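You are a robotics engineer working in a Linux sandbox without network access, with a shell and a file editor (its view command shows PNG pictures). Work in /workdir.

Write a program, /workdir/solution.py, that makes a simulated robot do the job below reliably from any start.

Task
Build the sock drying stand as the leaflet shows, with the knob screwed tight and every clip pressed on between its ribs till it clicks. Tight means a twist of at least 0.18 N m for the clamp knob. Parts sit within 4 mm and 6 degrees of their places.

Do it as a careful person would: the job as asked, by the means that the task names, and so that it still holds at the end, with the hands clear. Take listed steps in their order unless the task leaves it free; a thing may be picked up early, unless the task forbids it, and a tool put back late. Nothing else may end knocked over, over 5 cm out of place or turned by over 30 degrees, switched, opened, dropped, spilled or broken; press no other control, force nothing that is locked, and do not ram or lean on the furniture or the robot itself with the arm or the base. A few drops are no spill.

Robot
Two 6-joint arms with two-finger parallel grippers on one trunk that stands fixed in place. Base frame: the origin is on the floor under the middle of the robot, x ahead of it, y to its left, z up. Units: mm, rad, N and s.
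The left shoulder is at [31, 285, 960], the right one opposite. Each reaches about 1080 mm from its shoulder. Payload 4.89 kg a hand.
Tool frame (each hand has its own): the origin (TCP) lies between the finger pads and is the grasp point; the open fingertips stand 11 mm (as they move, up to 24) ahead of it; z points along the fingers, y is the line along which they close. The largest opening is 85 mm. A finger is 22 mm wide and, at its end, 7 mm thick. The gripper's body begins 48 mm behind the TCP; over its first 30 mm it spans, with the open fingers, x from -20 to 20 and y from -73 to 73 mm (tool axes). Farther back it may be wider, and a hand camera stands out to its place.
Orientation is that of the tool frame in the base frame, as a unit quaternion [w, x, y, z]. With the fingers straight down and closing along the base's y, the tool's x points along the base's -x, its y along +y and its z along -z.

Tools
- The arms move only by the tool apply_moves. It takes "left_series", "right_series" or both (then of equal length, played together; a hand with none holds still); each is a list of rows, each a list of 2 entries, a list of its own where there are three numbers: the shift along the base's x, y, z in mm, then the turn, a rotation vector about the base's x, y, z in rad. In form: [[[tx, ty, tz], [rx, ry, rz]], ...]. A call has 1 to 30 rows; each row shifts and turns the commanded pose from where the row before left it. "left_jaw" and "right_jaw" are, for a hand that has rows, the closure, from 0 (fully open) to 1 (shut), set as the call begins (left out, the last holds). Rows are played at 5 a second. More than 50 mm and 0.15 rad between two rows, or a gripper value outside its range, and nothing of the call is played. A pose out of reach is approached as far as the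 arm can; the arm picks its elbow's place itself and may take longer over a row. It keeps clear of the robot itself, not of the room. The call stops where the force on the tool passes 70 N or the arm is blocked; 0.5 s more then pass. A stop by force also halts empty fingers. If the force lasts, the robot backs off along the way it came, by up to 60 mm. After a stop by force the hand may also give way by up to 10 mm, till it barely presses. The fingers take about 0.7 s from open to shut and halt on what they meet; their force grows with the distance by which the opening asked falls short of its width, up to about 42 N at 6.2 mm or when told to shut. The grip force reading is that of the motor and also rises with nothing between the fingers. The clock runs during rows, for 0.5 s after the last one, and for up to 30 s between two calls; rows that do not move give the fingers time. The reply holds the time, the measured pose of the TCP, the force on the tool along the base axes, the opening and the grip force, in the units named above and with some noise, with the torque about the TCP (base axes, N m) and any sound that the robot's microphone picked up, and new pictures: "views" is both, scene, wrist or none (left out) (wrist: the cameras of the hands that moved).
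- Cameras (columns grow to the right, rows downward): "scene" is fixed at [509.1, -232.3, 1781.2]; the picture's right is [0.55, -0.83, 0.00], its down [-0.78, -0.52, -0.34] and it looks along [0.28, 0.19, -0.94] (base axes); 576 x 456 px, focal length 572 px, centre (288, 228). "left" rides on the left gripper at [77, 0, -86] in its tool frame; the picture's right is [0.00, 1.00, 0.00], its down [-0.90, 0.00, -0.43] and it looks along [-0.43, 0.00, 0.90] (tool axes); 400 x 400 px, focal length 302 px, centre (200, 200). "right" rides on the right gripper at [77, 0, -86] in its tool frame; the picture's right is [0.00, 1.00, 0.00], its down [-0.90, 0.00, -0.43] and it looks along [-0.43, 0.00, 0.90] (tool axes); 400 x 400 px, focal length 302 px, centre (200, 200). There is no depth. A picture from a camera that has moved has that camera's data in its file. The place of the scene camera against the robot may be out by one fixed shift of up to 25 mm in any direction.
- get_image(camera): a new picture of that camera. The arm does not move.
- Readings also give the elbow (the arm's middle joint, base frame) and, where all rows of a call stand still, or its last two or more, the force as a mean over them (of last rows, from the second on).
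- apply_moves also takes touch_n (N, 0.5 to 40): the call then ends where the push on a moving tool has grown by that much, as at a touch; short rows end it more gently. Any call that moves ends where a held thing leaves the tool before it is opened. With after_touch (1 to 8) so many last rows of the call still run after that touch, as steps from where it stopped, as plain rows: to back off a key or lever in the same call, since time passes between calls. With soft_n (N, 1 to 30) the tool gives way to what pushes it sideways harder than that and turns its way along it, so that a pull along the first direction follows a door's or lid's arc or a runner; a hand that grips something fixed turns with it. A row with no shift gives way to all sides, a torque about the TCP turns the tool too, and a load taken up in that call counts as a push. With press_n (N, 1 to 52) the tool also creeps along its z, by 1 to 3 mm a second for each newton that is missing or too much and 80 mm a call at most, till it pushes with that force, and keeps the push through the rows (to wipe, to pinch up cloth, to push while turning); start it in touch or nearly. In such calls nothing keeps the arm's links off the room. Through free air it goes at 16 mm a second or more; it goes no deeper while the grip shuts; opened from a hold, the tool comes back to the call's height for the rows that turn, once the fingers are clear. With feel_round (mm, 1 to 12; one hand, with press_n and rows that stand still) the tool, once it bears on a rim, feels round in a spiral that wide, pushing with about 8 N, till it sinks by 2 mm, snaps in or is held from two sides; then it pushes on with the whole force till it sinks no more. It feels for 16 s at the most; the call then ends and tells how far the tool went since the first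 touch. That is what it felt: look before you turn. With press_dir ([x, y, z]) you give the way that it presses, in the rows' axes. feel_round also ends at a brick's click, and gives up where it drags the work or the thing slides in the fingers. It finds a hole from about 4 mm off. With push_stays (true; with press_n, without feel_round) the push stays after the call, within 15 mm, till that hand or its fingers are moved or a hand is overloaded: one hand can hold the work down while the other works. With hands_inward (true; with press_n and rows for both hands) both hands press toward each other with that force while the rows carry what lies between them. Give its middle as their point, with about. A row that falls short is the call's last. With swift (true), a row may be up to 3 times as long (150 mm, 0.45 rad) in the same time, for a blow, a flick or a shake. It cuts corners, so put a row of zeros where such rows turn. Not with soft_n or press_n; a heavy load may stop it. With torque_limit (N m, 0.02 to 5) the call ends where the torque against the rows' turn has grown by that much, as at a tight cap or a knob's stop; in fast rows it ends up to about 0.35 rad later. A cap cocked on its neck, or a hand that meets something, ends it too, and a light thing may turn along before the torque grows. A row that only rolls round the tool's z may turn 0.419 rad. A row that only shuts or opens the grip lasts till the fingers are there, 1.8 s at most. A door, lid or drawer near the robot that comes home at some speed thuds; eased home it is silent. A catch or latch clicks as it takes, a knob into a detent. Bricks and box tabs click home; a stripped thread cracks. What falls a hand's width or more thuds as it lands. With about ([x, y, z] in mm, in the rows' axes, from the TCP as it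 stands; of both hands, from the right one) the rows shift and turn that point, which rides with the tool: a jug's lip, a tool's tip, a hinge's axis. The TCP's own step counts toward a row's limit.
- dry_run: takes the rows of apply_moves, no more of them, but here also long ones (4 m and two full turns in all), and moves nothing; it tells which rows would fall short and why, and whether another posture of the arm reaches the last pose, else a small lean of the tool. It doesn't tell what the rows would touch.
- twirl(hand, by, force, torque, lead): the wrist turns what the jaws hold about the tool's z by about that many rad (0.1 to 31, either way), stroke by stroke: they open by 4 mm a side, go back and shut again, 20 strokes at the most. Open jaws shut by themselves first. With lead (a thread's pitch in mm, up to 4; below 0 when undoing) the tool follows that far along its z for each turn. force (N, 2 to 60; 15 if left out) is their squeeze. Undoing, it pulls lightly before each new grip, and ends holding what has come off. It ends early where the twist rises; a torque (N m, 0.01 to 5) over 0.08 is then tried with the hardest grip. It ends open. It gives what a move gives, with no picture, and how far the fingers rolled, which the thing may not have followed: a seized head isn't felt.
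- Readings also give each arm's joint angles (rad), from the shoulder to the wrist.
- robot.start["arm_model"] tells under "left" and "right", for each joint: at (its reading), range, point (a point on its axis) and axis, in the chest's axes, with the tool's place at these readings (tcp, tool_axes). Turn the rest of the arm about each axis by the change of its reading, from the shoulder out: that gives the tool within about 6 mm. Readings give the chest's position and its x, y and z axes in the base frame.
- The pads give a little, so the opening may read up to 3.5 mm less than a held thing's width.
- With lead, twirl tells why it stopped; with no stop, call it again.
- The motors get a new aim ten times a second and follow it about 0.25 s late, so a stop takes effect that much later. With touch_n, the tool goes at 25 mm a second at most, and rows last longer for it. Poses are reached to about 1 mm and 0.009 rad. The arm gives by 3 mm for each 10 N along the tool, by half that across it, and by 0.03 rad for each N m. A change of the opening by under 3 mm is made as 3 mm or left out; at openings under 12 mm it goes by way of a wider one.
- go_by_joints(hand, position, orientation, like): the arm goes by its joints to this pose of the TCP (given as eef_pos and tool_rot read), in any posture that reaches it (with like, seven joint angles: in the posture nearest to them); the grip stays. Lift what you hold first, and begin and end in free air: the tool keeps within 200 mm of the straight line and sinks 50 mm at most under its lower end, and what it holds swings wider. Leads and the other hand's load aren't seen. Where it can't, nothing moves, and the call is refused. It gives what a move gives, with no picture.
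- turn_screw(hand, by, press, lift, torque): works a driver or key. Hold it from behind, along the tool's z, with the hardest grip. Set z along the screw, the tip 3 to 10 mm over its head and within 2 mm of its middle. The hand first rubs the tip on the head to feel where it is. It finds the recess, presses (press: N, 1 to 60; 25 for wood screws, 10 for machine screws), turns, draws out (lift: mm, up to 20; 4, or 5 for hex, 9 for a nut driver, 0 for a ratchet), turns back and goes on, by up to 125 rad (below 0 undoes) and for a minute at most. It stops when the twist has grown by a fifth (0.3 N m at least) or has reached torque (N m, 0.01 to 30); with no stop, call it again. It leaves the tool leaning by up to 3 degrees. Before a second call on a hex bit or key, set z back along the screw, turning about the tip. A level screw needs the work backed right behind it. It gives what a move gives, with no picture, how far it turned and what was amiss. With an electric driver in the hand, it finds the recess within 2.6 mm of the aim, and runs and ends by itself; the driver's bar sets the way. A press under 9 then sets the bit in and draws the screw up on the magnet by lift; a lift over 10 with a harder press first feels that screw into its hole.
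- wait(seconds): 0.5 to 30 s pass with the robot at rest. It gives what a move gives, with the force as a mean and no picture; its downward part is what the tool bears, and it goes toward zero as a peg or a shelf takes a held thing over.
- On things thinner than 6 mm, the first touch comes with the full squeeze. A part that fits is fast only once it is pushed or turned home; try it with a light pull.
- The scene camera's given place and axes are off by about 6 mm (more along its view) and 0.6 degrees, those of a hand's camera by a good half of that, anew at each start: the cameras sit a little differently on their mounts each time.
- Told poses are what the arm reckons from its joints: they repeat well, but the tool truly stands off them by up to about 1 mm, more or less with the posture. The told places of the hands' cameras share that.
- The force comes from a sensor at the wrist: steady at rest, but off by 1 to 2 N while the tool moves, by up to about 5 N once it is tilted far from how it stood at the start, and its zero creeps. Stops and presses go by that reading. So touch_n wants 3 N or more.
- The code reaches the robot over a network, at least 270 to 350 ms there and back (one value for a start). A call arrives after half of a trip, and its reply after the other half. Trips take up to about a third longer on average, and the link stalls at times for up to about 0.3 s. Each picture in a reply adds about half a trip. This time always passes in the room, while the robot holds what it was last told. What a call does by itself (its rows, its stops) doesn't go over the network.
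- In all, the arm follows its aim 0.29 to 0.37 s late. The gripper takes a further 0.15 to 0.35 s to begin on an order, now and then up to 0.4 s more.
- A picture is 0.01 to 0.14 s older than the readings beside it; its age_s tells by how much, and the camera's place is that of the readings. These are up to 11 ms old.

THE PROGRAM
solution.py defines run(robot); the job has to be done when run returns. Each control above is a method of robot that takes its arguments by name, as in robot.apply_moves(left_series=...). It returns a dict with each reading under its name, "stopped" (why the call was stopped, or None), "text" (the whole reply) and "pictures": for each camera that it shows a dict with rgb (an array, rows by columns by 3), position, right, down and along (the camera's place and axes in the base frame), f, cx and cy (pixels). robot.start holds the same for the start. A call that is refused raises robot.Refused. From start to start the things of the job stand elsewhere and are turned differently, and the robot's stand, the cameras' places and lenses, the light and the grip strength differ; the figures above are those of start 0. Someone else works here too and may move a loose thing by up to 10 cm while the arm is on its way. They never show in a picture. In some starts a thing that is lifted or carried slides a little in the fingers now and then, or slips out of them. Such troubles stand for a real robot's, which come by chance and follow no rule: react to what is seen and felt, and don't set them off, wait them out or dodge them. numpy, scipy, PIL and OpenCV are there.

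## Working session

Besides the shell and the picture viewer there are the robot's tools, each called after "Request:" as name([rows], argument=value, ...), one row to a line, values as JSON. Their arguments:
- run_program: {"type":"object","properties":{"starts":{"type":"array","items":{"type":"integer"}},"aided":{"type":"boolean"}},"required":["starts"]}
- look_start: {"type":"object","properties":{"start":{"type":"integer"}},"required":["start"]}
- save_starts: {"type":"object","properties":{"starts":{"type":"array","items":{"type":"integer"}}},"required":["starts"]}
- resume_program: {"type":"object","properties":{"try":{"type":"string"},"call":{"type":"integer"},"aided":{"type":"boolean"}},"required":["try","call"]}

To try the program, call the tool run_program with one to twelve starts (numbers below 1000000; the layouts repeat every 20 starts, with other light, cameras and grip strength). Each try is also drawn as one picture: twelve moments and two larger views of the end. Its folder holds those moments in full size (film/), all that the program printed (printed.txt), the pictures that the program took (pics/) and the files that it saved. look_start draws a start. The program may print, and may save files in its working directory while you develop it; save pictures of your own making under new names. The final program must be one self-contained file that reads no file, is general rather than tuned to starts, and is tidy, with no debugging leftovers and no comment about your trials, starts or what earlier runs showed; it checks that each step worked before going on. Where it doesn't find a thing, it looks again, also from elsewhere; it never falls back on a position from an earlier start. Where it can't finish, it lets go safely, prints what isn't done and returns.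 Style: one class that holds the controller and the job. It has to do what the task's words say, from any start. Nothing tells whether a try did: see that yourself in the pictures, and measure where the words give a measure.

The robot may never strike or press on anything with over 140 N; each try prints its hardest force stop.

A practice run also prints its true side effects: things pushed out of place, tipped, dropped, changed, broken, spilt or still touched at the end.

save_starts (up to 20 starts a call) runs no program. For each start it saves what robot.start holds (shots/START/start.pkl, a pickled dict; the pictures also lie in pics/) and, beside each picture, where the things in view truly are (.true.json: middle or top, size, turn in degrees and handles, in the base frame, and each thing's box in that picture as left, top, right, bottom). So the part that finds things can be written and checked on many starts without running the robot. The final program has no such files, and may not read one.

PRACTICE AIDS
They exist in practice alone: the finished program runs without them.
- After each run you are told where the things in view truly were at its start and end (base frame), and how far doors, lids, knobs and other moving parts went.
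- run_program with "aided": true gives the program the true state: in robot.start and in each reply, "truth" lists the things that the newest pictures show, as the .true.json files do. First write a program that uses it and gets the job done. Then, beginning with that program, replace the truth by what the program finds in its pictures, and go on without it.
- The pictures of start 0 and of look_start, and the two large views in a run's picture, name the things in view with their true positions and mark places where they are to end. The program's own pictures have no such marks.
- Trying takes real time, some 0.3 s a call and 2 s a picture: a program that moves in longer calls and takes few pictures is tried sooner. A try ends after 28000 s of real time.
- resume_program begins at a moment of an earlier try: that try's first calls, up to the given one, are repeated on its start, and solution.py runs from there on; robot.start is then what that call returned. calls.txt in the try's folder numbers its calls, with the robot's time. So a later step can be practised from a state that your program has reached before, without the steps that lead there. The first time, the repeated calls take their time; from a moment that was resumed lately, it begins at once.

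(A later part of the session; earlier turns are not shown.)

```bash
cd /workdir; sed -n 1,470p src/d_job.py
```

```text
# ---------------------------------------------------------------------------- the job

FINGERS_DOWN = tool_axes(-Z, Y)
MOST_STEPS, MOST_SETBACKS = 120, 30
TIGHT = 0.25               # the twist (N m) that the knob is given, with a margin over the 0.18 asked for
STIFFNESS = 1.7            # the push (N) for each mm that the hand is held back from its aim
SWING = 2.8                # how far the wrist rolls to either side in a stroke
NUDGES = [pose(8 * way) for way in drum(1, (0,), 6)]
TURNS = [pose(rotation=angle * Z) for angle in (-0.2, 0.2, -0.4, 0.4, -0.6, 0.6, -0.8)]
SLIDES = [pose((x, 0, z)) for x, z in ((0, 6), (5, 4), (-5, 4), (7, 0), (-7, 0))]
SWINGS = [pose((0, 0, z), angle * Y) for z, angle in ((0, 0.2), (0, -0.2), (14, 0), (0, 0.4), (0, -0.4))]


def by_cost(options):
    return sorted(options, key=lambda option: option[0])


def matches(result):
    return result.weakest > 0.3 and result.share + result.weakest > 0.9


def between_pads(arm):
    return arm.tool @ pose((fingertip(arm.opening) - 8) * Z)


def station(arm, kind, at, grasp, things):
    """The poses in free air from which the open hand (back) and the laden one (above) reach a part's place."""
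    tool = at @ grasp.pose
    back = way_out(arm, tool, -tool[:3, 2], 48, things + [make_thing(kind, at)], grasp.width + SLACK)
    for direction in () if back is None else (Z, -tool[:3, 2]):
        above = way_out(arm, tool, direction, 24, things, grasp.width, (kind, inverse(grasp.pose)))
        if above is not None:
            return Record(back=back, above=above)
    return None


def seat_station(arm, kind, at, grasp, things):
    """The same for a seat, which the part enters straight from above."""
    tool, where = at @ grasp.pose, SEATS[kind]
    over = shifted(tool, where.rise * Z)
    above = shifted(over, -where.aside * unit(tool[:3, 0] * (1, 1, 0)))
    joints = solve(arm, straight(tool, over, 15) + [above], SPARE)
    if np.isnan(joints).any() or clearance(body(arm, joints, grasp.width), things, arm.neighbour).min() < 1:
        return None
    back = way_out(arm, tool, -tool[:3, 2], 48, things + [make_thing(kind, at)], grasp.width + SLACK)
    return None if back is None else Record(back=back, above=above)


class StandBuilder:
    """The controller and the job.  A step that fails raises RuntimeError, and the next one starts afresh."""

    def __init__(self, robot):
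        self.robot = robot
        self.arms = [make_arm(robot.start, hand) for hand in HANDS]
        self.things, self.lost, self.shunned = [], [], []
        self.area = self.site = self.foot = self.busy = None
        self.squared = self.tight = self.inspected = False
        self.setbacks, self.screwed = 0, 0.0
        self.random = np.random.default_rng(0)
        for arm in self.arms:    # each arm works with the other one parked
            arm.parked = pose((520, -450 * arm.mirror[1], 1050), FINGERS_DOWN)
            self.other(arm).neighbour = body(arm, solve(arm, arm.parked), 85)[0]
        self.read(robot.start)

    # ------------------------------------------------------------------------ what is known

    def read(self, reply):
        self.reply = reply
        for arm in self.arms:
            w, *xyz = reply[f"{arm.name}_tool_rot"]
            arm.tool = pose(reply[f"{arm.name}_eef_pos"], Rotation.from_quat([*xyz, w]).as_matrix())
            arm.joints = np.delete(reply[f"{arm.name}_joint angles"], 2)
            arm.opening = reply[f"{arm.name}_opening"]
            if arm.part:
                arm.part.pose = arm.tool @ inverse(arm.grasp.pose)

    def other(self, arm):
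        return without(self.arms, arm)[0]

    def spheres(self, arm):
        return body(arm, arm.joints, arm.opening)[0]

    def of_kind(self, *kinds):
        return [thing for thing in self.things if thing.kind in kinds]

    def loose(self, *kinds):
        return [thing for thing in self.of_kind(*kinds or SEATS) if not thing.base]

    def built(self, *kinds):
        return [thing for kind in kinds for thing in self.of_kind(kind) if thing.base]

    def borne_by(self, base):
        """A part with all that it bears."""
        return [base] + [part for thing in self.things if thing.base is base for part in self.borne_by(thing)]

    def displace(self, base, motion):
        for thing in self.borne_by(base):
            thing.pose = motion @ thing.pose

    def lose(self, *things):
        self.things = without(self.things, *things)
        self.lost = without(self.lost, *things) + list(things)

    def doubt(self, point, radius):
        self.lose(*[part for part in self.loose() if distance_to(part, [point])[0] < radius])

    def whim(self):
        """A random cost that grows with the setbacks, so that what has failed is tried another way."""
        return self.random.random() * min(self.setbacks, 4) * 0.5

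    # ------------------------------------------------------------------------ moving

    def move(self, arm, tools=(), opening=None, still=1, look=False, **options):
        """Takes a hand through poses, one a row.  Gives its camera's view at the end, if asked to look."""
        tools = [arm.tool, *tools]
        tools = tools[1:] + tools[-1:] * still
        if opening is not None:
            options[f"{arm.name}_jaw"] = float(np.clip(1 - opening / 85, 0, 1))
        while tools:
            batch, tools = tools[:MOST_ROWS], tools[MOST_ROWS:]
            options[f"{arm.name}_series"] = [[(end - start)[:3, 3].tolist(), turn_between(start, end).round(6).tolist()]
                                             for start, end in zip([arm.tool, *batch], batch)]
            self.read(self.robot.apply_moves(views="wrist" if look and not tools else "none", **options))
            if arm.part and arm.part.kind in CLIPS:
                arm.part.clicked |= any(sound in self.reply["text"] for sound in ("snap", "click"))
            if arm.part and (arm.opening < arm.grasp.width - 5 or "left the tool" in (self.reply["stopped"] or "")):
                part, arm.part = arm.part, None
                self.lose(part)
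                raise RuntimeError(f"the {part.kind} slipped out of the hand")
            if self.reply["stopped"]:
                if not options.keys() & {"touch_n", "torque_limit", "press_n"}:
                    raise RuntimeError(self.reply["stopped"])
                break
        return make_view(self.reply["pictures"][arm.name], arm.tool, arm.opening, arm.mount) if look else None

    def feel_along(self, arm, *tools, step=5.0):
        """Goes slowly by straight ways till a touch.  Gives how far short of the last pose it stopped."""
        way = [at for start, end in zip([arm.tool, *tools], tools) for at in straight(start, end, step)]
        self.move(arm, way, touch_n=4.5)
        return norm((arm.tool - tools[-1])[:3, 3])

    def travel(self, arm, tool, opening=None, lead=None, look=True):
        """Goes through free air to a pose, first straight to lead if that is given."""
        start, end = arm.joints if lead is None else solve(arm, lead), solve(arm, tool)
        load = arm.part and (arm.part.kind, inverse(arm.grasp.pose))
        find_way = functools.partial(
            route, arm, start, end, without(self.things, arm.part), self.spheres(self.other(arm)),
            arm.opening if opening is None else (arm.opening, opening), load, load and self.area[0][0])
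        way = not np.isnan([start, end]).any() and (find_way(FREE) or not load and find_way(FREE / 3))
        if not way:
            raise RuntimeError("there is no free way for the hand")
        view = self.move(arm, ([] if lead is None else straight(arm.tool, lead, 25)) + way, opening, 2 * look, look)
        if look and rows_needed([arm.tool, tool])[0] > 0.3:
            raise RuntimeError("the hand fell short")
        return view

    def back_off(self, arm):
        """Takes a hand into free air: up if it holds a part, else back along its fingers."""
        load = arm.part and (arm.part.kind, inverse(arm.grasp.pose))
        things, other = without(self.things, arm.part), self.spheres(self.other(arm))
        here = body(arm, arm.joints, arm.opening, load)
        if clearance(here, things, other, CRUISE)[0] < FREE / 2:
            ways = (Z, -arm.tool[:3, 2])[::1 if load else -1]
            ends = [way_out(arm, arm.tool, way, 24, things, arm.opening, load, other, 0) for way in ways]
            self.feel_along(arm, next((end for end in ends if end is not None), shifted(arm.tool, 60 * ways[0])))

    def park(self, arm):
        if norm((arm.tool - arm.parked)[:3, 3]) > 30:
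            self.travel(arm, arm.parked, look=False)

    def use(self, arm):
        self.park(self.other(arm))
        self.busy = arm

    # ------------------------------------------------------------------------ looking

    def survey(self):
        """Looks over the table with both hands, finds where their cameras truly sit, and finds the things."""
        views = []
        for arm, stops in zip(self.arms, ((120, 320, 520), (-70, -260, -450))):
            own = [self.travel(arm, pose((768, y, 1076), turn(0.11 * Y) @ FINGERS_DOWN), 85) for y in stops]
            errors = [error for error, share in map(mount_error, own) if share > 0.6]
            arm.mount = np.median(errors, 0) if errors else arm.mount
            for view in own:
                view.eye += view.gripper.pose[:3, :3] @ arm.mount
            views += own
        self.things = list(filter(None, [find_leaflet(views)]))
        for kind, count in COUNTS.items():
            found = find(views, kind, self.things, count)
            self.things += found
            if kind != "batten":
                self.lost += [make_thing(kind, pose((850, 0, TABLE))) for _ in range(count - len(found))]
        corners = np.vstack([placed(thing.pose, thing.shape.corners) for thing in self.of_kind(*COUNTS)] + [[800, 0, 0]])
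        self.area = corners[:, :2].min(0), corners[:, :2].max(0)
        self.things.append(make_thing("wall", pose((max(self.area[1][1], 520) + 290) * Y)))    # it may stand that near
        self.foot = next(thing for thing in self.things + self.lost if thing.kind == "foot")
        self.lose(self.foot)    # its socket's heading shows only from nearer by

    def look_at(self, point, distance, arms=None):
        """A view of a point by whichever open hand gets to point at it most easily."""
        options = []
        for arm, tilt, further in itertools.product(arms or self.arms, (0, 0.3, 0.6, 0.9), (0, 80, 160)):
            lean = turn(tilt * unit(np.cross(point - arm.base, Z)))
            place = point + (distance + further) * lean[:, 2]
            tools = [pose(place, lean @ turn(k * QUARTER / 2 * Z) @ FINGERS_DOWN) for k in range(8)]
            for tool, joints in zip(tools, solve(arm, tools, SPARE)):
                if not np.isnan(joints[0]):
                    cost = (3 * tilt + further / 40 + (arm is not self.busy) + apart(point, arm.base) / 300
                            + np.abs(joints - arm.joints).max() / 2 + 2 * self.whim())
                    options.append((cost, arm, tool, joints))
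        for _, arm, tool, joints in by_cost(options):
            if clearance(body(arm, joints, 85), self.things, arm.neighbour, CRUISE)[0] > FREE:
                self.use(arm)
                return self.travel(arm, tool, 85)
        return None

    def search(self):
        """Finds a lost thing: where it was last, and then over the whole table."""
        wanted = min(self.lost, key=lambda thing: list(COUNTS).index(thing.kind))
        if wanted.kind in SEATS and self.found_seated(wanted):
            return
        last, distance = middle_of(wanted), 130 if wanted.kind == "foot" else 210
        sweep = [np.array([x, y, TABLE]) for x in (700, 950) for y in range(-500, 700, 220)]
        stops = [(np.append(last[:2], TABLE + 12), distance)]
        stops += [(point, 280) for point in sorted(sweep, key=lambda point: apart(point, last))]
        closer_looks = 4
        while stops:
            point, far = stops.pop(0)
            view = self.look_at(point, far)
            if not view:
                continue
            self.lose(*[part for part in self.loose() if self.shows_gone(view, part)])
            for thing in sorted(self.lost, key=lambda thing: thing is not wanted):
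                for found in find([view], thing.kind, self.things, 1, point):
                    if apart(middle_of(found), point) < 80 and (far == distance or thing.kind != "foot"):
                        self.restore(thing, found.pose)
                    elif thing is wanted and closer_looks:
                        closer_looks -= 1
                        stops.insert(0, (middle_of(found), distance))
            if len(without(self.lost, wanted)) == len(self.lost):
                return
        self.setbacks += MOST_SETBACKS // 3
        raise RuntimeError(f"the {wanted.kind} is nowhere to be seen")

    def found_seated(self, part):
        """Whether a part that was lost close to a free seat turns out to sit in it."""
        seats = [(norm((option.pose - part.pose)[:3, 3]), option) for option in self.free_seats(part.kind)
                 if option.base.base or option.base is self.foot]
        for way, option in by_cost(seats)[:1]:
            view = way < 70 and self.look_at(placed(option.pose, part.shape.middle), 170)
            if view and self.see_stand(view):
                seated = make_thing(part.kind, option.base.pose @ option.place)
                if matches(result := self.fit_seated(view, seated)) and result.count > 40:
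                    fast = part.clicked or part.kind not in CLIPS    # a clip without a click only rests there
                    self.restore(part, seated.pose if fast else result.motion @ seated.pose)
                    part.base = option.base if fast else None
                    return True
        return False

    def restore(self, thing, at):
        if thing is self.foot:    # it looks alike in four turns, and what it bears goes with it
            at = at @ pose(rotation=round((heading_of(thing.pose) - heading_of(at)) / QUARTER) * QUARTER * Z)
            self.squared = False
        self.displace(thing, at @ inverse(thing.pose))
        self.lost = without(self.lost, thing)
        self.things.append(thing)

    def refit(self, view, thing, spread, frame=None, starts=(), hiding=()):
        """Fits a thing, with all that it bears, to a view, and moves it there if it matches."""
        group = self.borne_by(thing)
        result = best_fit(view, group, [view.gripper, *hiding, *without(self.things, *group)], spread, frame, starts)
        if matches(result):
            self.displace(thing, result.motion)
        return result

    def see_lying(self, view, part, spread=ON_TABLE):
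        """Makes sure that a part lies where it is thought to, and learns just where."""
        if not matches(self.refit(view, part, spread, starts=NUDGES)):
            self.lose(part)
            raise RuntimeError(f"the {part.kind} is not where it was")

    def shows_gone(self, view, thing):
        """Whether a view shows that a thing is not where it is thought to be."""
        result = fit(view, [thing], [view.gripper, *without(self.things, thing)], SEEN_BEFORE)
        return result.count > 40 and result.share < 0.3

    def see_socket(self, arm):
        """Learns where the foot's socket is for this hand; the held pole will hide it."""
        socket = placed(self.foot.pose, 44 * Z)
        view = self.look_at(socket, 70, [arm])
        if view:
            self.see_lying(view, self.foot, SQUARED)
        if apart(socket, self.foot.pose[:3, 3]) > 7:
            self.squared = False
            raise RuntimeError("the foot has moved")

    def see_held(self, view, arm, suspect=False):
        """Learns how a part sits between the fingers.  Unless that is suspected, a slide has to show clearly."""
        part, pads = arm.part, between_pads(arm)
        others = [view.gripper, *without(self.things, part)]
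        result = fit(view, [part], others, AS_GRASPED, pads)
        for spread, starts in ((SLID, SLIDES), (SWUNG, SWINGS)):
            if suspect or spread is SLID or not matches(result):
                rival = best_fit(view, [part], others, spread, pads, starts)
                if rival.share > max(result.share + (0.02 if suspect else 0.1), 0.75 * (spread is SWUNG)):
                    result = rival
        if matches(result):
            part.pose = result.motion @ part.pose
            arm.grasp.pose = inverse(part.pose) @ arm.tool

    def see_stand(self, view):
        """Learns how the stand's parts lean and turn in their play.  Tells whether it is there at all."""
        built = self.built(*PLAY)
        if not built:
            return not self.shows_gone(view, self.foot)
        shares = []
        for part in built:
            height, play = PLAY[part.kind]
            if self.tight and part.kind != "pole":
                play = (*play[:3], 1e-3, 1e-3, play[5])
            elif len(built) == 1:    # a bare pole hardly shows its heading
                play = (*play[:5], 0.008)
            shares.append(self.refit(view, part, play, part.pose @ pose(height * Z)).share)
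        return max(shares) > 0.5 or matches(self.refit(view, self.foot, ON_TABLE, self.foot.pose, NUDGES + TURNS))

    def fit_seated(self, view, part):
        spread = (1, 1, 1, 0.01, 0.02, 0.4 if part.kind == "knob" else 0.02)
        return fit(view, [part], [view.gripper, *without(self.things, part)], spread, part.pose)

    def shows_seated(self, view, part):
        """Whether a view shows a part in its seat, or at least nothing else where it would show."""
        result = self.fit_seated(view, part)
        return result.share > 0.55 or result.count < 20

    # ------------------------------------------------------------------------ planning

    def picks(self, part, at, arms=None):
        """The (cost, arm, grasp, joints) of a part's grasps that are in reach."""
        support = support_under(placed(at, part.shape.middle), without(self.things, part))
        options = list(grasps(part.kind, at, TABLE + (SUPPORTS[support.kind] if support else 0)))
        return [(grasp.cost + 0.7 * (arm is not self.busy) + 0.15 * np.abs(joints - arm.joints).max()
                 + 4 * ramp(joints[2], 0.45, 0.1) + self.whim(), arm, grasp, joints)
                for arm in arms or self.arms if options
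                for grasp, joints in zip(options, solve(arm, [at @ grasp.pose for grasp in options], STRETCHED))
                if not np.isnan(joints[0])]

    def free_seats(self, kind):
        """The seats that a kind has yet to fill; those that balance the stand cost less."""
        centre = self.foot.pose[:3, 3]
        taken = [part.pose[:3, 3] for part in self.built(kind)]
        seats = [Record(base=base, place=place, pose=seat_pose(kind, base, place))
                 for base in self.of_kind(SEATS[kind].base) for place in SEATS[kind].poses]
        for option in seats:
            offset = option.pose[:3, 3] - centre
            option.cost = apart(offset, sum(centre - point for point in taken)) / max(apart(offset, 0), 20)
        return [option for option in seats if all(apart(option.pose[:3, 3], point) > 12 for point in taken)]

    def seatings(self, seats, arm, grasp, start):
        """The (cost, seat) of those seats that a grasp brings into reach."""
        tools = np.array([option.pose @ grasp.pose for option in seats])
        return [(option.cost + 2 * (1 + tool[2, 2]) + 0.3 * np.abs(joints - start).max() + self.whim(), option)
                for option, tool, joints in zip(seats, tools, solve(arm, tools, SPARE)) if not np.isnan(joints[0])]

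    def plan_direct(self, part, at):
        """One grasp that takes a part from a pose into a seat."""
        seats, things, blocked = self.free_seats(part.kind), without(self.things, part), []
        options = [(cost + more, arm, grasp, option) for cost, arm, grasp, joints in self.picks(part, at) if grasp.final
                   for more, option in self.seatings(seats, arm, grasp, joints)]
        for cost, arm, grasp, option in by_cost(options):
            if (arm.name, id(grasp)) in blocked:
                continue
            if not station(arm, part.kind, at, grasp, things):
                blocked.append((arm.name, id(grasp)))
            elif seat_station(arm, part.kind, option.pose, grasp, things):
                return Record(cost=cost, part=part, arm=arm, grasp=grasp, meeting=None, seat=option)
        return None

    def plan_handover(self, part, at):
        """A grasp, and a place in the air where the other hand takes the part over to seat it."""
        kind, seats, things = part.kind, self.free_seats(part.kind), without(self.things, part)
        places = box((740, 810), range(-300, 301, 100), (870, 960, 1070))
        costs = (places[:, 2] - 870) / 150 + apart(places, at[:3, 3]) / 400 + ramp(apart(places, self.site[:3, 3]), 200, 100)
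        takes = [(grasp.cost, taker, grasp, option) for taker in self.arms for grasp in grasps(kind, np.eye(4), -np.inf)
                 if grasp.final for option in itertools.islice(
                     (option for _, option in by_cost(self.seatings(seats, taker, grasp, taker.joints))
                      if seat_station(taker, kind, option.pose, grasp, things)), 1)]
        pairs = [(cost + more, giver, grasp, taker, take, option) for cost, giver, grasp, _ in self.picks(part, at)
                 for more, taker, take, option in takes if taker is not giver]
        for cost, giver, grasp, taker, take, option in by_cost(pairs):
            meetings = self.meetings(kind, giver, grasp, taker, take, places, costs, things)
            if hands_fit(grasp, take) and station(giver, kind, at, grasp, things):
                for meeting in meetings:
                    return Record(cost=cost, part=part, arm=giver, grasp=grasp, meeting=meeting, take=take, seat=option)
        return None

    @staticmethod
    def meetings(kind, giver, grasp, taker, take, places, costs, things):
        """Free poses of a part at which the two hands hold it from above, each from its own side."""
        first, second = grasp.pose[:3, 2], take.pose[:3, 2]
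        upright = tool_axes(-Z, giver.mirror[1] * Y) @ tool_axes(unit(first + second), unit(first - second)).T
        headings = (0, 0.35, -0.35, 0.7, -0.7)
        poses = np.array([pose(place - rotation @ SHAPES[kind].middle, rotation) for heading in headings
                          for rotation in [turn(heading * Z) @ upright] for place in places])
        giving, taking = solve(giver, poses @ grasp.pose, 2 * SPARE), solve(taker, poses @ take.pose, 2 * SPARE)
        costs = np.add.outer(np.abs(headings), costs).ravel() + 0 * (giving + taking)[:, 0]
        for k in np.argsort(costs)[:min(60, np.isfinite(costs).sum())]:
            held = things + [make_thing(kind, poses[k])]
            givers, takers = body(giver, giving[k], grasp.width), body(taker, taking[k], take.width)
            if clearance(np.hstack([givers, takers]), things, None, CRUISE)[0] > 2 * FREE and all(
                    way_out(arm, tool, -tool[:3, 2], 48, held, width + SLACK, None, other[0]) is not None
                    for arm, tool, width, other in ((giver, poses[k] @ grasp.pose, grasp.width, takers),
                                                    (taker, poses[k] @ take.pose, take.width, givers))):
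                yield poses[k]

    def free_spots(self, part):
        """The (cost, point) of roomy places among the parts, near this one and in easy reach."""
        low, high = self.area
        points = box(np.arange(low[0] + 40, high[0] - 40, 15), np.arange(low[1] + 30, high[1] - 30, 15), (TABLE + 8,))
        room = np.min([distance_to(thing, points) for thing in without(self.things, part)] + [self.off_track(points)]
                      + [apart(points, point) - 30 for point in self.shunned], 0)
        reach = np.min([apart(points, arm.base) for arm in self.arms], 0)
        costs = (3 * ramp(room, part.shape.radius + 50, 20) + 5 * ramp(reach, 760, 1060)
                 + 2 * ramp(points[:, 0] - low[0], 140, 40) + apart(points, middle_of(part)) / 400
                 + 6 * ramp(apart(points, self.site[:3, 3]), 250, 150))
        costs[room < 25] = np.inf
        spots = []
        while len(spots) < 24 and costs.min() < np.inf:
            spots.append((costs.min() + self.whim(), points[costs.argmin()] * (1, 1, 0)))
            costs[apart(points, spots[-1][1]) < 40] = np.inf
        return spots

    def plan_set_down(self, part, picks, suits=None):
        """One of these grasps, and a place on the table for the part that suits what is to follow."""
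        kind, things = part.kind, without(self.things, part)
        future = things + finished_stand(self.site)
        targets = [(cost + 3 * rank, shifted(pose(rotation=k * 30 * DEGREE * Z) @ way.poses[0], point))
                   for cost, point in self.free_spots(part) for rank, way in SET_DOWN[kind] for k in range(12)]
        poses = np.array([at for _, at in targets]).reshape(-1, 4, 4)
        options = []
        for cost, arm, grasp, start in picks:
            tools = poses @ grasp.pose
            costs = ([more for more, _ in targets] + 3 * (1 + tools[:, 2, 2])
                     + 0.3 * np.abs(solve(arm, tools, SPARE) - start).max(1))
            usable = np.nonzero(np.isfinite(costs) & (tools[:, 2, 2] < -0.45))[0]
            if len(usable) and (arm.part or station(arm, kind, part.pose, grasp, things)):
                options += [(cost + costs[k], arm, grasp, k) for k in usable]
        refused = set()
        for cost, arm, grasp, k in by_cost(options)[:1500]:
            at = poses[k]
            corners = placed(at, part.shape.corners)[:, :2]
            if k in refused or (corners < self.area[0]).any() or (corners > self.area[1]).any():
                continue
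            points = placed(at, part_points(kind))
            if min([distance_to(thing, points).min() for thing in things] + [self.off_track(points).min()]) < 10:
                refused.add(k)
            elif station(arm, kind, at, grasp, future):
                if not suits or suits(part, at):
                    return Record(cost=cost, part=part, arm=arm, grasp=grasp, meeting=None, seat=None, spot=at)
                refused.add(k)
        return None

    def plan_rake(self, part):
        """A way to draw a part that no grasp gets at to where one may."""
        things = without(self.things, part)
        options = [(hook.cost + apart(middle_of(part), arm.base) / 50 - length / 50 + self.whim(), arm, hook, length)
                   for arm in self.arms for hook in hooks(part, arm.base) for length in (45, 75, 110)]
        for cost, arm, hook, length in by_cost(options):
            tool, shifts = part.pose @ hook.pose, np.linspace(0, length * hook.pull, 8)
```

```bash
cd /workdir; sed -n 470,912p src/d_job.py
```

```text
            tool, shifts = part.pose @ hook.pose, np.linspace(0, length * hook.pull, 8)
            joints = solve(arm, [shifted(tool, shift) for shift in shifts], STRETCHED)
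            points = (hook.points + shifts[1:, None]).reshape(-1, 3)
            if (np.isfinite(joints).all() and points[:, 0].min() > self.area[0][0]
                    and clearance(body(arm, joints, 0), things).min() > 2
                    and all(distance_to(thing, points).min() > -1 for thing in things)):
                back = way_out(arm, tool, -tool[:3, 2], 48, self.things, 0)
                if back is not None:
                    return Record(cost=cost, part=part, arm=arm, hook=hook, back=back, shift=shifts[-1])
        return None

    def plan(self, kind):
        """The next move towards seating a part of this kind, by the simplest means that there is."""
        def one_step_left(part, at):
            return self.plan_direct(part, at) or (kind == "arm" and self.plan_handover(part, at))

        parts = self.loose(kind)
        neighbours = [thing for thing in without(self.loose(), *parts)
                      if any(distance_to(thing, [middle_of(part)])[0] < 110 for part in parts)]
        means = ((parts, lambda part: self.plan_direct(part, part.pose)),
                 (parts * (kind == "arm"), lambda part: self.plan_handover(part, part.pose)),
                 (parts, lambda part: self.plan_set_down(part, self.picks(part, part.pose), one_step_left)),
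                 (parts * (kind != "arm"), lambda part: self.plan_handover(part, part.pose)),
                 (parts, lambda part: self.plan_set_down(part, self.picks(part, part.pose))),
                 ([part for part in parts if not self.picks(part, part.pose)], self.plan_rake),
                 (neighbours, lambda part: self.plan_set_down(part, self.picks(part, part.pose))),
                 (parts, self.plan_rake))
        for candidates, planner in means:
            plans = list(filter(None, map(planner, candidates)))
            if plans:
                return min(plans, key=lambda plan: plan.cost)
        self.lose(*parts)
        raise RuntimeError(f"no hand can get at the {kind}")

    def off_track(self, points, site=None):
        """How far points lie from the track along which the foot has yet to slide."""
        start, end = self.foot.pose[:3, 3], (self.site if site is None else site)[:3, 3]
        return np.min([apart(points, point) for point in np.linspace(start, end, 12)], 0) - 85

    def choose_site(self):
        """Picks a place for the stand that both hands reach all round, with the fewest parts to clear away."""
        foot = self.foot.pose
        outlines = [(thing.kind in SEATS, placed(thing.pose, part_points(thing.kind)))
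                    for thing in without(self.things, self.foot)]
        options = []
        for point in box(np.arange(0, 101, 15) + max(self.area[0][0] + 75, 715), np.arange(-90, 61, 15), (TABLE,)):
            cost = max(apart(point, arm.base) - 810 + 30 * arm.mirror[1] for arm in self.arms) / 20
            for movable, points in outlines:
                track = self.off_track(points, pose(point)).min()
                cost += (max(track < 12, ramp(apart(points.mean(0), point), 210, 130)) if movable else 20 * (track < 15))
            options.append((cost, point))
        _, point = by_cost(options)[0]
        turned = (SITE_HEADING - heading_of(foot) + QUARTER / 2) % QUARTER - QUARTER / 2
        self.site = pose(point, (heading_of(foot) + turned) * Z)

    def out_of_the_way(self, part, at):
        """Whether a part in this pose is off the foot's track, and can be taken from beside the stand."""
        if self.off_track(placed(at, part_points(part.kind))).min() < 10:
            return False
        fixed = finished_stand(self.site) + self.of_kind("leaflet", "batten", "wall")
        return (part.kind in ("pole", "hub") or apart(placed(at, part.shape.middle), self.site[:3, 3]) > 260
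                or any(station(arm, part.kind, at, grasp, fixed)
                       for _, arm, grasp, _ in by_cost(self.picks(part, at)) if grasp.final or grasp.cost < 1.3))

    # ------------------------------------------------------------------------ handling

    def take(self, arm, part, grasp):
        """From a pose behind it, closes the fingers on a part."""
        tool, start = part.pose @ grasp.pose, arm.tool
        behind = shifted(tool, -tool[:3, 2] * norm((tool - start)[:3, 3]))
        if np.isnan(solve(arm, [behind, tool])).any():
            raise RuntimeError(f"the {part.kind} lies out of reach")
        if self.feel_along(arm, behind, tool) < 3:
            self.move(arm, opening=0)
            if -3.5 < arm.opening - grasp.width < (7 if part is self.foot else 2.5):
                offset = (inverse(tool) @ arm.tool)[:3, 3] * (1, 0, 1)
                arm.part, arm.grasp = part, Record(pose=grasp.pose @ pose(offset), width=grasp.width)
                part.clicked = False
                return
            self.move(arm, opening=grasp.width + SLACK)
        self.move(arm, straight(arm.tool, behind, 25))
        if not self.other(arm).part:
            self.doubt(tool[:3, 3], 45)
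            self.lose(part)
        raise RuntimeError(f"the fingers did not get the {part.kind}")

    def release(self, arm):
        """Lets go and draws back along the fingers.  Gives the view from there."""
        opening, arm.part = arm.grasp.width + SLACK, None
        direction = -arm.tool[:3, 2]
        back = way_out(arm, arm.tool, direction, 48, self.things, opening, None, self.spheres(self.other(arm)), 0)
        way = straight(arm.tool, shifted(arm.tool, 60 * direction) if back is None else back, 20)
        self.move(arm, opening=opening)
        return self.move(arm, way, still=2, look=True)

    def carry_out(self, plan):
        """Picks a part up, hands it over if need be, and seats it or sets it down."""
        arm, part = plan.arm, plan.part
        if part.kind == "pole" and plan.seat:
            self.see_socket(arm if plan.meeting is None else self.other(arm))
        stops = station(arm, part.kind, part.pose, plan.grasp, without(self.things, part))
        if not stops:
            raise RuntimeError(f"the way to the {part.kind} is barred")
        self.use(arm)
        before = part.pose
        self.see_lying(self.travel(arm, stops.back, plan.grasp.width + SLACK), part)
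        if rows_needed([before, part.pose])[0] > 0.2:
            stops = station(arm, part.kind, part.pose, plan.grasp, without(self.things, part))
            if not stops:
                return
        self.take(arm, part, plan.grasp)
        lead = stops.above
        if plan.meeting is not None:
            arm, lead = self.hand_over(arm, plan, lead), None
        if plan.seat:
            self.seat_part(arm, plan.seat, lead)
        else:
            self.set_down(arm, plan.spot, lead)

    def rake(self, plan):
        arm, part = plan.arm, plan.part
        self.use(arm)
        self.see_lying(self.travel(arm, plan.back, 0), part)
        tool = part.pose @ plan.hook.pose
        if np.isnan(solve(arm, tool)).any():
            raise RuntimeError(f"the {part.kind} lies out of reach")
        self.feel_along(arm, shifted(tool, 40 * unit(Z - tool[:3, 2])), tool)
        self.feel_along(arm, shifted(arm.tool, plan.shift))
        self.displace(part, pose((arm.tool - tool)[:3, 3] * (0.7, 0.7, 0)))
        self.lose(part)
        self.move(arm, straight(arm.tool, shifted(arm.tool, 60 * Z), 20))

    def hand_over(self, giver, plan, lead):
        """Passes a part to the other hand, and gives that hand."""
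        part, taker = giver.part, self.other(giver)
        self.see_held(self.travel(giver, plan.meeting @ giver.grasp.pose, lead=lead), giver)
        tool, opening = part.pose @ plan.take.pose, plan.take.width + SLACK
        back = way_out(taker, tool, -tool[:3, 2], 48, self.things, opening, None, self.spheres(giver), 0)
        if back is None:
            raise RuntimeError("the hands cannot meet")
        view = self.travel(taker, back, opening)
        if giver.opening < giver.grasp.width - 5:
            giver.part = None
            self.lose(part)
            raise RuntimeError(f"the {part.kind} slipped out of the hand")
        hiding = [Record(shape=gripper_shape(round(giver.opening)), pose=giver.tool)]
        if not matches(self.refit(view, part, OFFERED, part.pose, hiding=hiding)):
            self.refit(view, part, SWUNG, between_pads(giver), SLIDES + SWINGS, hiding)
        giver.grasp.pose = inverse(part.pose) @ giver.tool
        self.take(taker, part, plan.take)
        self.release(giver)
        self.use(taker)
        return taker

    def set_down(self, arm, at, lead=None):
        part = arm.part
        stops = station(arm, part.kind, at, arm.grasp, without(self.things, part))
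        rise = (stops.above - at @ arm.grasp.pose)[:3, 3] if stops else 70 * Z
        self.see_held(self.travel(arm, shifted(at @ arm.grasp.pose, rise), lead=lead), arm)
        tool = at @ arm.grasp.pose
        if self.feel_along(arm, shifted(tool, rise), shifted(tool, -3 * Z)) > 12 and len(self.shunned) < 8:
            self.shunned.append(at[:3, 3])
            self.move(arm, straight(arm.tool, shifted(tool, rise), 25))
            self.lose(*[thing for thing in without(self.loose(), part) if distance_to(thing, [at[:3, 3]])[0] < 80])
            raise RuntimeError(f"something lies where the {part.kind} was to go")
        view = self.release(arm)
        part.pose = at
        self.see_lying(view, part)

    def seat_part(self, arm, option, lead):
        """Puts the held part into its seat, lets go, and looks whether it sits there."""
        part, where = arm.part, SEATS[arm.part.kind]
        for again in (False, True):
            at = seat_pose(part.kind, option.base, option.place)
            stops = seat_station(arm, part.kind, at, arm.grasp, without(self.things, part))
            if not stops:
                raise RuntimeError(f"the {part.kind} sits askew in the hand")
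            view = self.travel(arm, stops.above, lead=lead)
            self.see_held(view, arm, again)
            if not self.see_stand(view):
                self.lose(self.foot)
                raise RuntimeError("the stand is not where it was")
            tool, lead = seat_pose(part.kind, option.base, option.place) @ arm.grasp.pose, None
            if rows_needed([at @ arm.grasp.pose, tool])[0] > 0.8:    # the stand has shifted
                continue
            if self.push_home(arm, tool) and (part.kind not in CLIPS or self.click_on(arm, option.base)):
                break
            self.ease_off(arm)
            lead = shifted(arm.tool, ((tool - arm.tool)[2, 3] + where.entry + 14) * Z)
            if self.feel_along(arm, lead) > 14 + where.rim * (part.kind in CLIPS):
                break    # a light pull does not lift it, so it may be home after all
        else:
            self.squared = False
            raise RuntimeError(f"the {part.kind} does not go into its seat")
        view = self.release(arm)
        part.pose, part.base = option.base.pose @ option.place, option.base
        self.see_stand(view)
        if not (part.clicked or self.shows_seated(view, part)):
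            part.base = None
            self.lose(part)
            raise RuntimeError(f"the {part.kind} did not stay in its seat")

    def push_home(self, arm, tool):
        """Lowers the held part into its seat.  Tells whether it went all the way.

        Each time that it meets the rim instead, it is tried where the seat then most likely is.
        """
        kind, where, start = arm.part.kind, SEATS[arm.part.kind], (tool @ inverse(arm.grasp.pose))[:3, 3]
        offsets, odds = search_odds(tool, (0.1, 2) if kind in CLIPS else (1.7, 1.1))
        allowed, rim, spot = 3.5 if kind == "knob" else 7, where.rim, tool
        self.move(arm, straight(arm.tool, shifted(tool, (where.entry + 6) * Z), 15), still=2)
        self.feel_along(arm, shifted(tool, (rim + 2) * Z), step=4)
        rows = []
        for _ in range(int(14 / where.window ** 2) + 2):
            height = (arm.tool - tool)[2, 3]
            if rows or height > rim + 4:
                window = where.window if height < where.rim + 10 else 2.5
                odds *= 1 - 0.8 * np.exp(-(apart(offsets, arm.part.pose[:3, 3] - start) / window) ** 2)
                spot = shifted(tool, offsets.reshape(-1, 3)[cv2.GaussianBlur(odds, (0, 0), 2.8 * window).argmax()])
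                rim = max(rim, height) if height < where.rim + 10 else rim
                height = max(rim, height) + 4
                rows = [shifted(arm.tool, (height - (arm.tool - tool)[2, 3]) * Z), shifted(spot, height * Z)]
            rows += [shifted(spot, z * Z) for z in (*np.arange(height, height - 8, -1.5), *np.arange(height - 9, -7, -3))]
            self.move(arm, rows, touch_n=4.5)
            if (arm.tool - tool)[2, 3] < rim - 4:
                if (arm.tool - tool)[2, 3] > allowed + rim - where.rim and kind not in CLIPS:
                    self.press(arm, 12)
                    self.move(arm)
                return (arm.tool - tool)[2, 3] < allowed + rim - where.rim or kind in CLIPS
        return False

    def press(self, arm, force):
        if not arm.part.clicked:
            self.move(arm, still=5, press_n=force, press_dir=[0, 0, -1])

    def ease_off(self, arm, lift=0.0):
        """Takes the push off the held part, and lifts it by so much."""
        push = max(self.reply[f"{arm.name}_contact_force"][2], 0)
        self.move(arm, [shifted(arm.tool, (push / STIFFNESS + lift) * Z)])

    def click_on(self, arm, base):
        """Presses the held clip on.  Without a click it may stand on a rib, so it is tried beside that place."""
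        clip, origin, outward = arm.part, arm.tool[:3, 3], base.pose[:3, 0]
        self.press(arm, 20)
        for force, nudge in zip((20, 20, *[32] * 6), (2.2, -2.2, 0, 4.4, 2.2, -2.2, -4.4, 6.6)):
            if not clip.clicked:
                self.ease_off(arm, 3)
            if not clip.clicked:
                self.move(arm, [shifted(arm.tool, (origin + nudge * outward - arm.tool[:3, 3]) * (1, 1, 0))])
                self.press(arm, force)
        return clip.clicked

    def slide_foot(self):
        """Draws the foot by its socket to the stand's site, and works it square between the fingers."""
        foot = self.foot
        things = without(self.things, foot)
        for _, arm, grasp, _ in by_cost(self.picks(foot, foot.pose)):
            start, end = foot.pose @ grasp.pose, self.site @ grasp.pose
            joints, opening = solve(arm, straight(start, end, 20), SPARE), grasp.width + SLACK
            back = way_out(arm, start, -start[:3, 2], 72, self.things, opening)
            if back is not None and np.isfinite(joints).all() and clearance(body(arm, joints, opening), things).min() > 5:
                break
        else:
            raise RuntimeError("no hand can slide the foot")
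        self.use(arm)
        self.see_lying(self.travel(arm, back, opening), foot)
        self.take(arm, foot, grasp)
        end = self.site @ arm.grasp.pose
        self.move(arm, straight(arm.tool, end, 14))
        for _ in range(3):
            self.move(arm, [end @ pose(y * Y) for y in (5, 10, 10, 3, -3, -10, -10, -5, 0)], still=2)
            if arm.opening < grasp.width + 0.4:
                break
        self.squared = arm.opening < grasp.width + 0.9 or self.setbacks > 3
        view = self.release(arm)
        foot.pose = pose(foot.pose[:3, 3] * (1, 1, 0) + TABLE * Z, heading_of(foot.pose) * Z)
        if not self.squared:
            raise RuntimeError("the foot sits askew in the hand")
        self.see_lying(view, foot, SQUARED)

    def tighten(self):
        """Screws the knob down stroke by stroke, till it resists with the twist that is wanted."""
        knob = self.of_kind("knob")[0]
        arm = min(self.arms, key=lambda arm: apart(arm.base, knob.pose[:3, 3]) - 30 * (arm is self.busy))
        grasp = next(grasp for grasp in grasps("knob", np.eye(4), -np.inf) if grasp.final)
        tools = [pose(knob.pose[:3, 3] + 4.5 * Z, k * QUARTER * Z) @ grasp.pose for k in range(4)]
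        tool, joints = min(zip(tools, solve(arm, tools)), key=lambda pair: np.nan_to_num(abs(pair[1][5]), nan=9))
        tool, opening = tool @ pose(rotation=(-SWING - arm.mirror[1] * joints[5]) * Z), grasp.width + SLACK
        self.use(arm)
        self.travel(arm, shifted(tool, 45 * Z), opening, look=False)
        if self.feel_along(arm, tool) > 3:
            raise RuntimeError("the fingers do not get round the knob")
        for _ in range(10):
            idle = self.reply[f"{arm.name}_wrist_torque"][2]
            self.move(arm, opening=0)
            if abs(arm.opening - grasp.width) > 6:
                break
            sink = -Z * min(PITCH * SWING / np.pi, (inverse(knob.base.pose) @ knob.pose)[2, 3] - 216)
            tool, knob.pose = shifted(tool, sink), shifted(knob.pose, sink)
            self.tight = self.stroke(arm, tool, idle)
            if self.tight:
                break
            self.move(arm, opening=opening)
            self.roll(arm, tool, -2 * SWING, ROW_ROLL)
        arm.grasp = grasp
        view = self.release(arm)
        if not self.tight:
            raise RuntimeError("the knob does not get tight")
        self.square_up(knob)
        self.see_stand(view)

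    def roll(self, arm, tool, by, step, **options):
        """Rolls the wrist, at most to the end of a stroke that began at tool.  Gives how far it went."""
        start = arm.mirror[1] * arm.joints[5]
        end = np.clip(start + by, -SWING, SWING)
        angles = np.linspace(start, end, int(abs(end - start) / step + 0.999) + 1) + SWING
        self.move(arm, [tool @ pose(rotation=angle * Z) for angle in angles], **options)
        return arm.mirror[1] * arm.joints[5] - start

    def stroke(self, arm, tool, idle):
        """Turns the gripped knob by one stroke, in small steps near the thread's end or after a stop.

        Tells whether it then holds the twist, with the hand at rest.
        """
        twist, small_steps = 0.0, 0
        for _ in range(45):
            if arm.mirror[1] * arm.joints[5] > SWING - 0.1:
                break
            free_run, before = 2 * np.pi * THREAD / PITCH - 1.5 - self.screwed, twist
            gently = small_steps > 0 or twist > 0.1 or free_run < 0.3
            if gently:
                self.screwed += self.roll(arm, tool, 0.13 if twist > 0.05 else 0.26, 0.13, still=2)
            else:
                self.screwed += self.roll(arm, tool, free_run, ROW_ROLL, torque_limit=TIGHT)
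            twist = self.reply[f"{arm.name}_wrist_torque"][2] - idle
            if gently and self.screwed > 25 and (twist > TIGHT or 0.21 < twist < before + 0.02):
                return True
            small_steps = 2 if self.reply["stopped"] else small_steps - 1
        return False

    def square_up(self, knob):
        """The tight knob has pressed the hub and the arms level."""
        for part in self.built(*PLAY):
            height = PLAY[part.kind][0]
            level = pose(placed(part.pose, height * Z) - height * Z, heading_of(part.pose) * Z)
            self.displace(part, level @ inverse(part.pose))
        knob.pose = knob.base.pose @ pose(216 * Z)

    def inspect(self):
        """Looks the finished stand over from above; a clip that is gone has to be found again."""
        view = self.look_at(middle_of(self.of_kind("hub")[0]), 250)
        if view and self.see_stand(view):
            for clip in self.of_kind(*CLIPS):
                if not self.shows_seated(view, clip):
                    clip.base = None
                    self.lose(clip)
        self.inspected = not self.lost

    # ------------------------------------------------------------------------ the course of the job

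    def step(self):
        """Does the next thing that is due.  Tells whether there was any."""
        holder = next((arm for arm in self.arms if arm.part), None)
        due = [kind for kind in SEATS if self.loose(kind)]
        if self.area is None:
            self.survey()
        elif holder:
            self.put_away(holder)
        elif self.lost:
            self.search()
        elif self.site is None:
            self.choose_site()
        elif "pole" in due and self.clear_site():
            pass
        elif not self.tight and set(due) <= set(CLIPS):
            self.tighten()
        elif due:
            plan = self.plan(due[0])
            (self.rake if hasattr(plan, "hook") else self.carry_out)(plan)
        elif not self.inspected:
            self.inspect()
        else:
            return False
        return True

    def clear_site(self):
        """Moves one part out of the way, or else the foot to its site.  Tells whether there was need."""
        parts = [part for part in self.loose() if not self.out_of_the_way(part, part.pose)]
        plans = [self.plan_set_down(part, self.picks(part, part.pose), self.out_of_the_way) for part in parts]
        if any(plans):
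            self.carry_out(min(filter(None, plans), key=lambda plan: plan.cost))
            return True
        if not self.squared or apart(self.foot.pose[:3, 3], self.site[:3, 3]) > 10:
            self.slide_foot()
            return True
        return False

    def put_away(self, arm):
        """Frees a hand of the part that a setback has left in it."""
        plan = arm.part is not self.foot and self.plan_set_down(arm.part, [(0, arm, arm.grasp, arm.joints)])
        if plan:
            self.use(arm)
            self.set_down(arm, plan.spot)
            self.lose(plan.part)    # it may have been mistaken, so it is looked at afresh
        else:
            self.let_go(arm)

    def let_go(self, arm):
        """Lowers a held part till something bears it, and opens the hand."""
        part = arm.part
        self.feel_along(arm, shifted(arm.tool, (TABLE - 3 - placed(part.pose, part.shape.corners)[:, 2].min()) * Z))
        self.release(arm)
        self.lose(part)

    def attempt(self, action, *arguments):
        """Gives an action's result, or counts a setback and gives True."""
        try:
            return action(*arguments)
        except Exception as trouble:
            print(f"Setback: {trouble}.")
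            self.setbacks += 1
            return True

    def build(self):
        for _ in range(MOST_STEPS):
            setbacks = self.setbacks
            if not self.attempt(self.step) or self.setbacks >= MOST_SETBACKS:
                break
            for arm in self.arms * (self.setbacks > setbacks):
                self.attempt(self.back_off, arm)
        for arm in self.arms:
            if arm.part:
                self.attempt(self.let_go, arm)
            self.attempt(self.back_off, arm)
            self.attempt(self.park, arm)
        undone = [f"{missing} x {kind}" for kind in SEATS
                  if (missing := COUNTS[kind] - len(self.built(kind)))]
        undone += ["the knob is not tight"] * (not self.tight)
        print("Not done: " + ", ".join(undone) + "." if undone else "The stand is built.")


def run(robot):
    StandBuilder(robot).build()
```

```bash
cd /workdir; for d in tmp/m0_1 tmp/m1_2 tmp/m5_1; do ls -la $d/log.txt; tail -2 $d/log.txt | cut -c1-250; done; cat my/footer.py; rm -rf tmp/src_016; cp -r src tmp/src_016; ls STOP 2>/dev/null; df -h /workdir | tail -1
```

```text
-rw-r--r-- 1 agent agent 61949 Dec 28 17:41 tmp/m0_1/log.txt
   blue [656.9, -42.2, 920.1] hd165.7 up[0.0, -0.0, 1.0] True
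   yellow [758.7, 64.5, 920.4] hd75.8 up[0.0, 0.0, 1.0] True
-rw-r--r-- 1 agent agent 59800 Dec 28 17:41 tmp/m1_2/log.txt
   arm [710.5, -64.3, 954.0] hd-103.1 up[0.0, -0.0, 1.0] True
   blue [785.6, -61.0, 920.0] hd-13.0 up[0.0, -0.0, 1.0] True
-rw-r--r-- 1 agent agent 58314 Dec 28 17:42 tmp/m5_1/log.txt
   hub [715.2, -45.2, 930.0] hd76.7 up[0.0, 0.0, 1.0] True
   arm [710.8, -64.7, 954.0] hd-103.0 up[-0.0, -0.0, 1.0] True


# ============================== development logger (not part of the final program)
import builtins, pickle, time, traceback, sys
import os
_LOG = None
TMAX = 1600
def log(*a):
    builtins.print(*a, file=_LOG, flush=True)
def _pz(at):
    return f"{at[:3,3].round(1).tolist()} hd{np.degrees(heading_of(at)):.1f} up{at[2,:3].round(2).tolist()}"
class _Wrap:
    def __init__(s, robot):
        s.r, s.start, s.Refused, s.n, s.replies, s.t = robot, robot.start, robot.Refused, 0, [], 0
        s.cpu = time.process_time(); s.pics = 0; s.truth = None
    def __getattr__(s, name):
        def call(**k):
            cpu = time.process_time() - s.cpu
            if s.t > TMAX or os.path.exists('/workdir/STOP'): raise KeyboardInterrupt('dev stop')
            r = getattr(s.r, name)(**k); s.n += 1
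            h = 'left' if 'left_series' in k else 'right'
            opts = {a: (round(b, 2) if isinstance(b, float) else b) for a, b in k.items() if 'series' not in a and b != 'none'}
            extra = [l for l in r['text'].split('\n') if l and not l.startswith(('left_', 'right_', 'chest', 'time_s', 'stopped'))]
            log(f"    #{s.n} t{r['time_s']:.1f} cpu{cpu:.1f} {h[0]} n{len(k.get(h+'_series',()))} {opts} p{r[h+'_eef_pos']} F{r[h+'_contact_force']} Tz{r[h+'_wrist_torque'][2]} o{r[h+'_opening']} g{r[h+'_grasp_force']} {(r['stopped'] or '')[:90]} {' | '.join(e[:160] for e in extra)}")
            s.t = r['time_s']
            keep = dict(r); keep['args'] = k; keep['n'] = s.n
            keep['pictures'] = {c: {**p, 'rgb': cv2.imencode('.png', np.asarray(p['rgb'], np.uint8))[1]} for c, p in (r.get('pictures') or {}).items()}
            if r.get('pictures'):
                s.truth = r.get('truth')
                keep['belief'] = [(t.kind, t.pose.copy(), bool(t.base)) for t in s.job.things]
                keep['mounts'] = {a.name: a.mount for a in s.job.arms}
            pickle.dump(keep, s.file); s.file.flush()
            s.cpu = time.process_time()
            return r
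        return call
    def versus(s, thing):
        T = s.truth
        T = T['things'] if isinstance(T, dict) else T
        name = dict(hub='hub', arm='stand arm').get(thing.kind, thing.kind)
        mid = middle_of(thing) if thing.kind != 'arm' else placed(thing.pose, (62, 0, -1.5))
        c = [t for t in T or [] if name in t['name']]
        if not c: return ''
        t = min(c, key=lambda t: norm(mid - t['centre']))
        return f"err{(mid - t['centre']).round(1).tolist()} yaw{np.degrees(np.arctan2(thing.pose[1,0], thing.pose[0,0])):.0f}/{t['yaw']} tilt{np.degrees(np.arccos(np.clip(thing.pose[2,2],-1,1))):.0f}/{t['tilt']}"
def _fmt(x):
    if isinstance(x, Record):
        if hasattr(x, 'kind'): return f"{x.kind}@{x.pose[:3,3].round().tolist()}"
        if hasattr(x, 'share'): return f"fit(n{x.count} s{x.share:.2f} w{x.weakest:.2f})"
        if hasattr(x, 'mirror'): return x.name
        if hasattr(x, 'hook'): return f"{_fmt(x.part)} {x.arm.name} dir{(x.part.pose@x.hook.pose)[:3,2].round(2).tolist()} shift{x.shift.round().tolist()} n{len(x.hook.points)}"
        if hasattr(x, 'meeting'):
            tool = x.part.pose @ x.grasp.pose
            return (f"plan({_fmt(x.part)} up{x.part.pose[2,:3].round(1).tolist()} {x.arm.name} w{x.grasp.width} dir{tool[:3,2].round(2).tolist()} cost{x.cost:.1f}"
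                    + (f" HANDOVER@{x.meeting[:3,3].round().tolist()}" if x.meeting is not None else '')
                    + (f" seat@{x.seat.pose[:3,3].round().tolist()})" if x.seat else f" SETDOWN@{_pz(x.spot)})"))
        return '.'
    if isinstance(x, np.ndarray): return _pz(x) if x.shape == (4, 4) else str(x.round().tolist())
    return str(x)[:40]
def _trace(name, before=True):
    inner = getattr(StandBuilder, name)
    def outer(self, *a, **k):
        if before: log(f"{name} {' '.join(_fmt(x) for x in a if not isinstance(x,(list,tuple)))}")
        r = inner(self, *a, **k)
        if not before:
            th = [x.part if hasattr(x, 'mirror') else x for x in a if isinstance(x, Record) and (hasattr(x, 'kind') or getattr(x, 'part', None))]
            log(f"  {name} {' '.join(_fmt(x) for x in th)} -> {_fmt(r)} {self.robot.versus(th[0]) if th else ''}")
        return r
    setattr(StandBuilder, name, outer)
for _n in 'survey search carry_out hand_over set_down seat_part slide_foot tighten inspect put_away let_go take rake'.split():
    _trace(_n)
for _n in 'refit see_held fit_seated restore push_home click_on stroke found_seated'.split():
    _trace(_n, False)
_fit = fit
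def run(robot, folder='.'):
    global _LOG, print
    _LOG = open(folder + '/log.txt', 'w')
    w = _Wrap(robot); w.file = open(folder + '/replies.pkl', 'wb')
    pickle.dump({k: v for k, v in robot.start.items() if k != 'pictures'}, w.file)
    said = []
    def print(*a):
        if sys.exc_info()[0] not in (None, RuntimeError): log(traceback.format_exc()); a = (*a, 'BUG', traceback.format_exc()[-250:])
        log('!!', *a); said.append(f"{w.t:.0f}s " + ' '.join(map(str, a)))
    w.job = job = StandBuilder(w)
    try:
        job.build()
    except BaseException:
        log(traceback.format_exc()); said.append('CRASH ' + traceback.format_exc()[-300:])
    log('END', w.t, 'site', job.site is not None and _pz(job.site))
    for t in job.things: log('  ', t.kind, _pz(t.pose), bool(t.base))
    builtins.print(f"{len(said)-1} setbacks;", said[-1], 'calls', w.n, 'cpu', round(time.process_time()))
    return job, said
/dev/vda        252G  4.9G   77G   6% /
```

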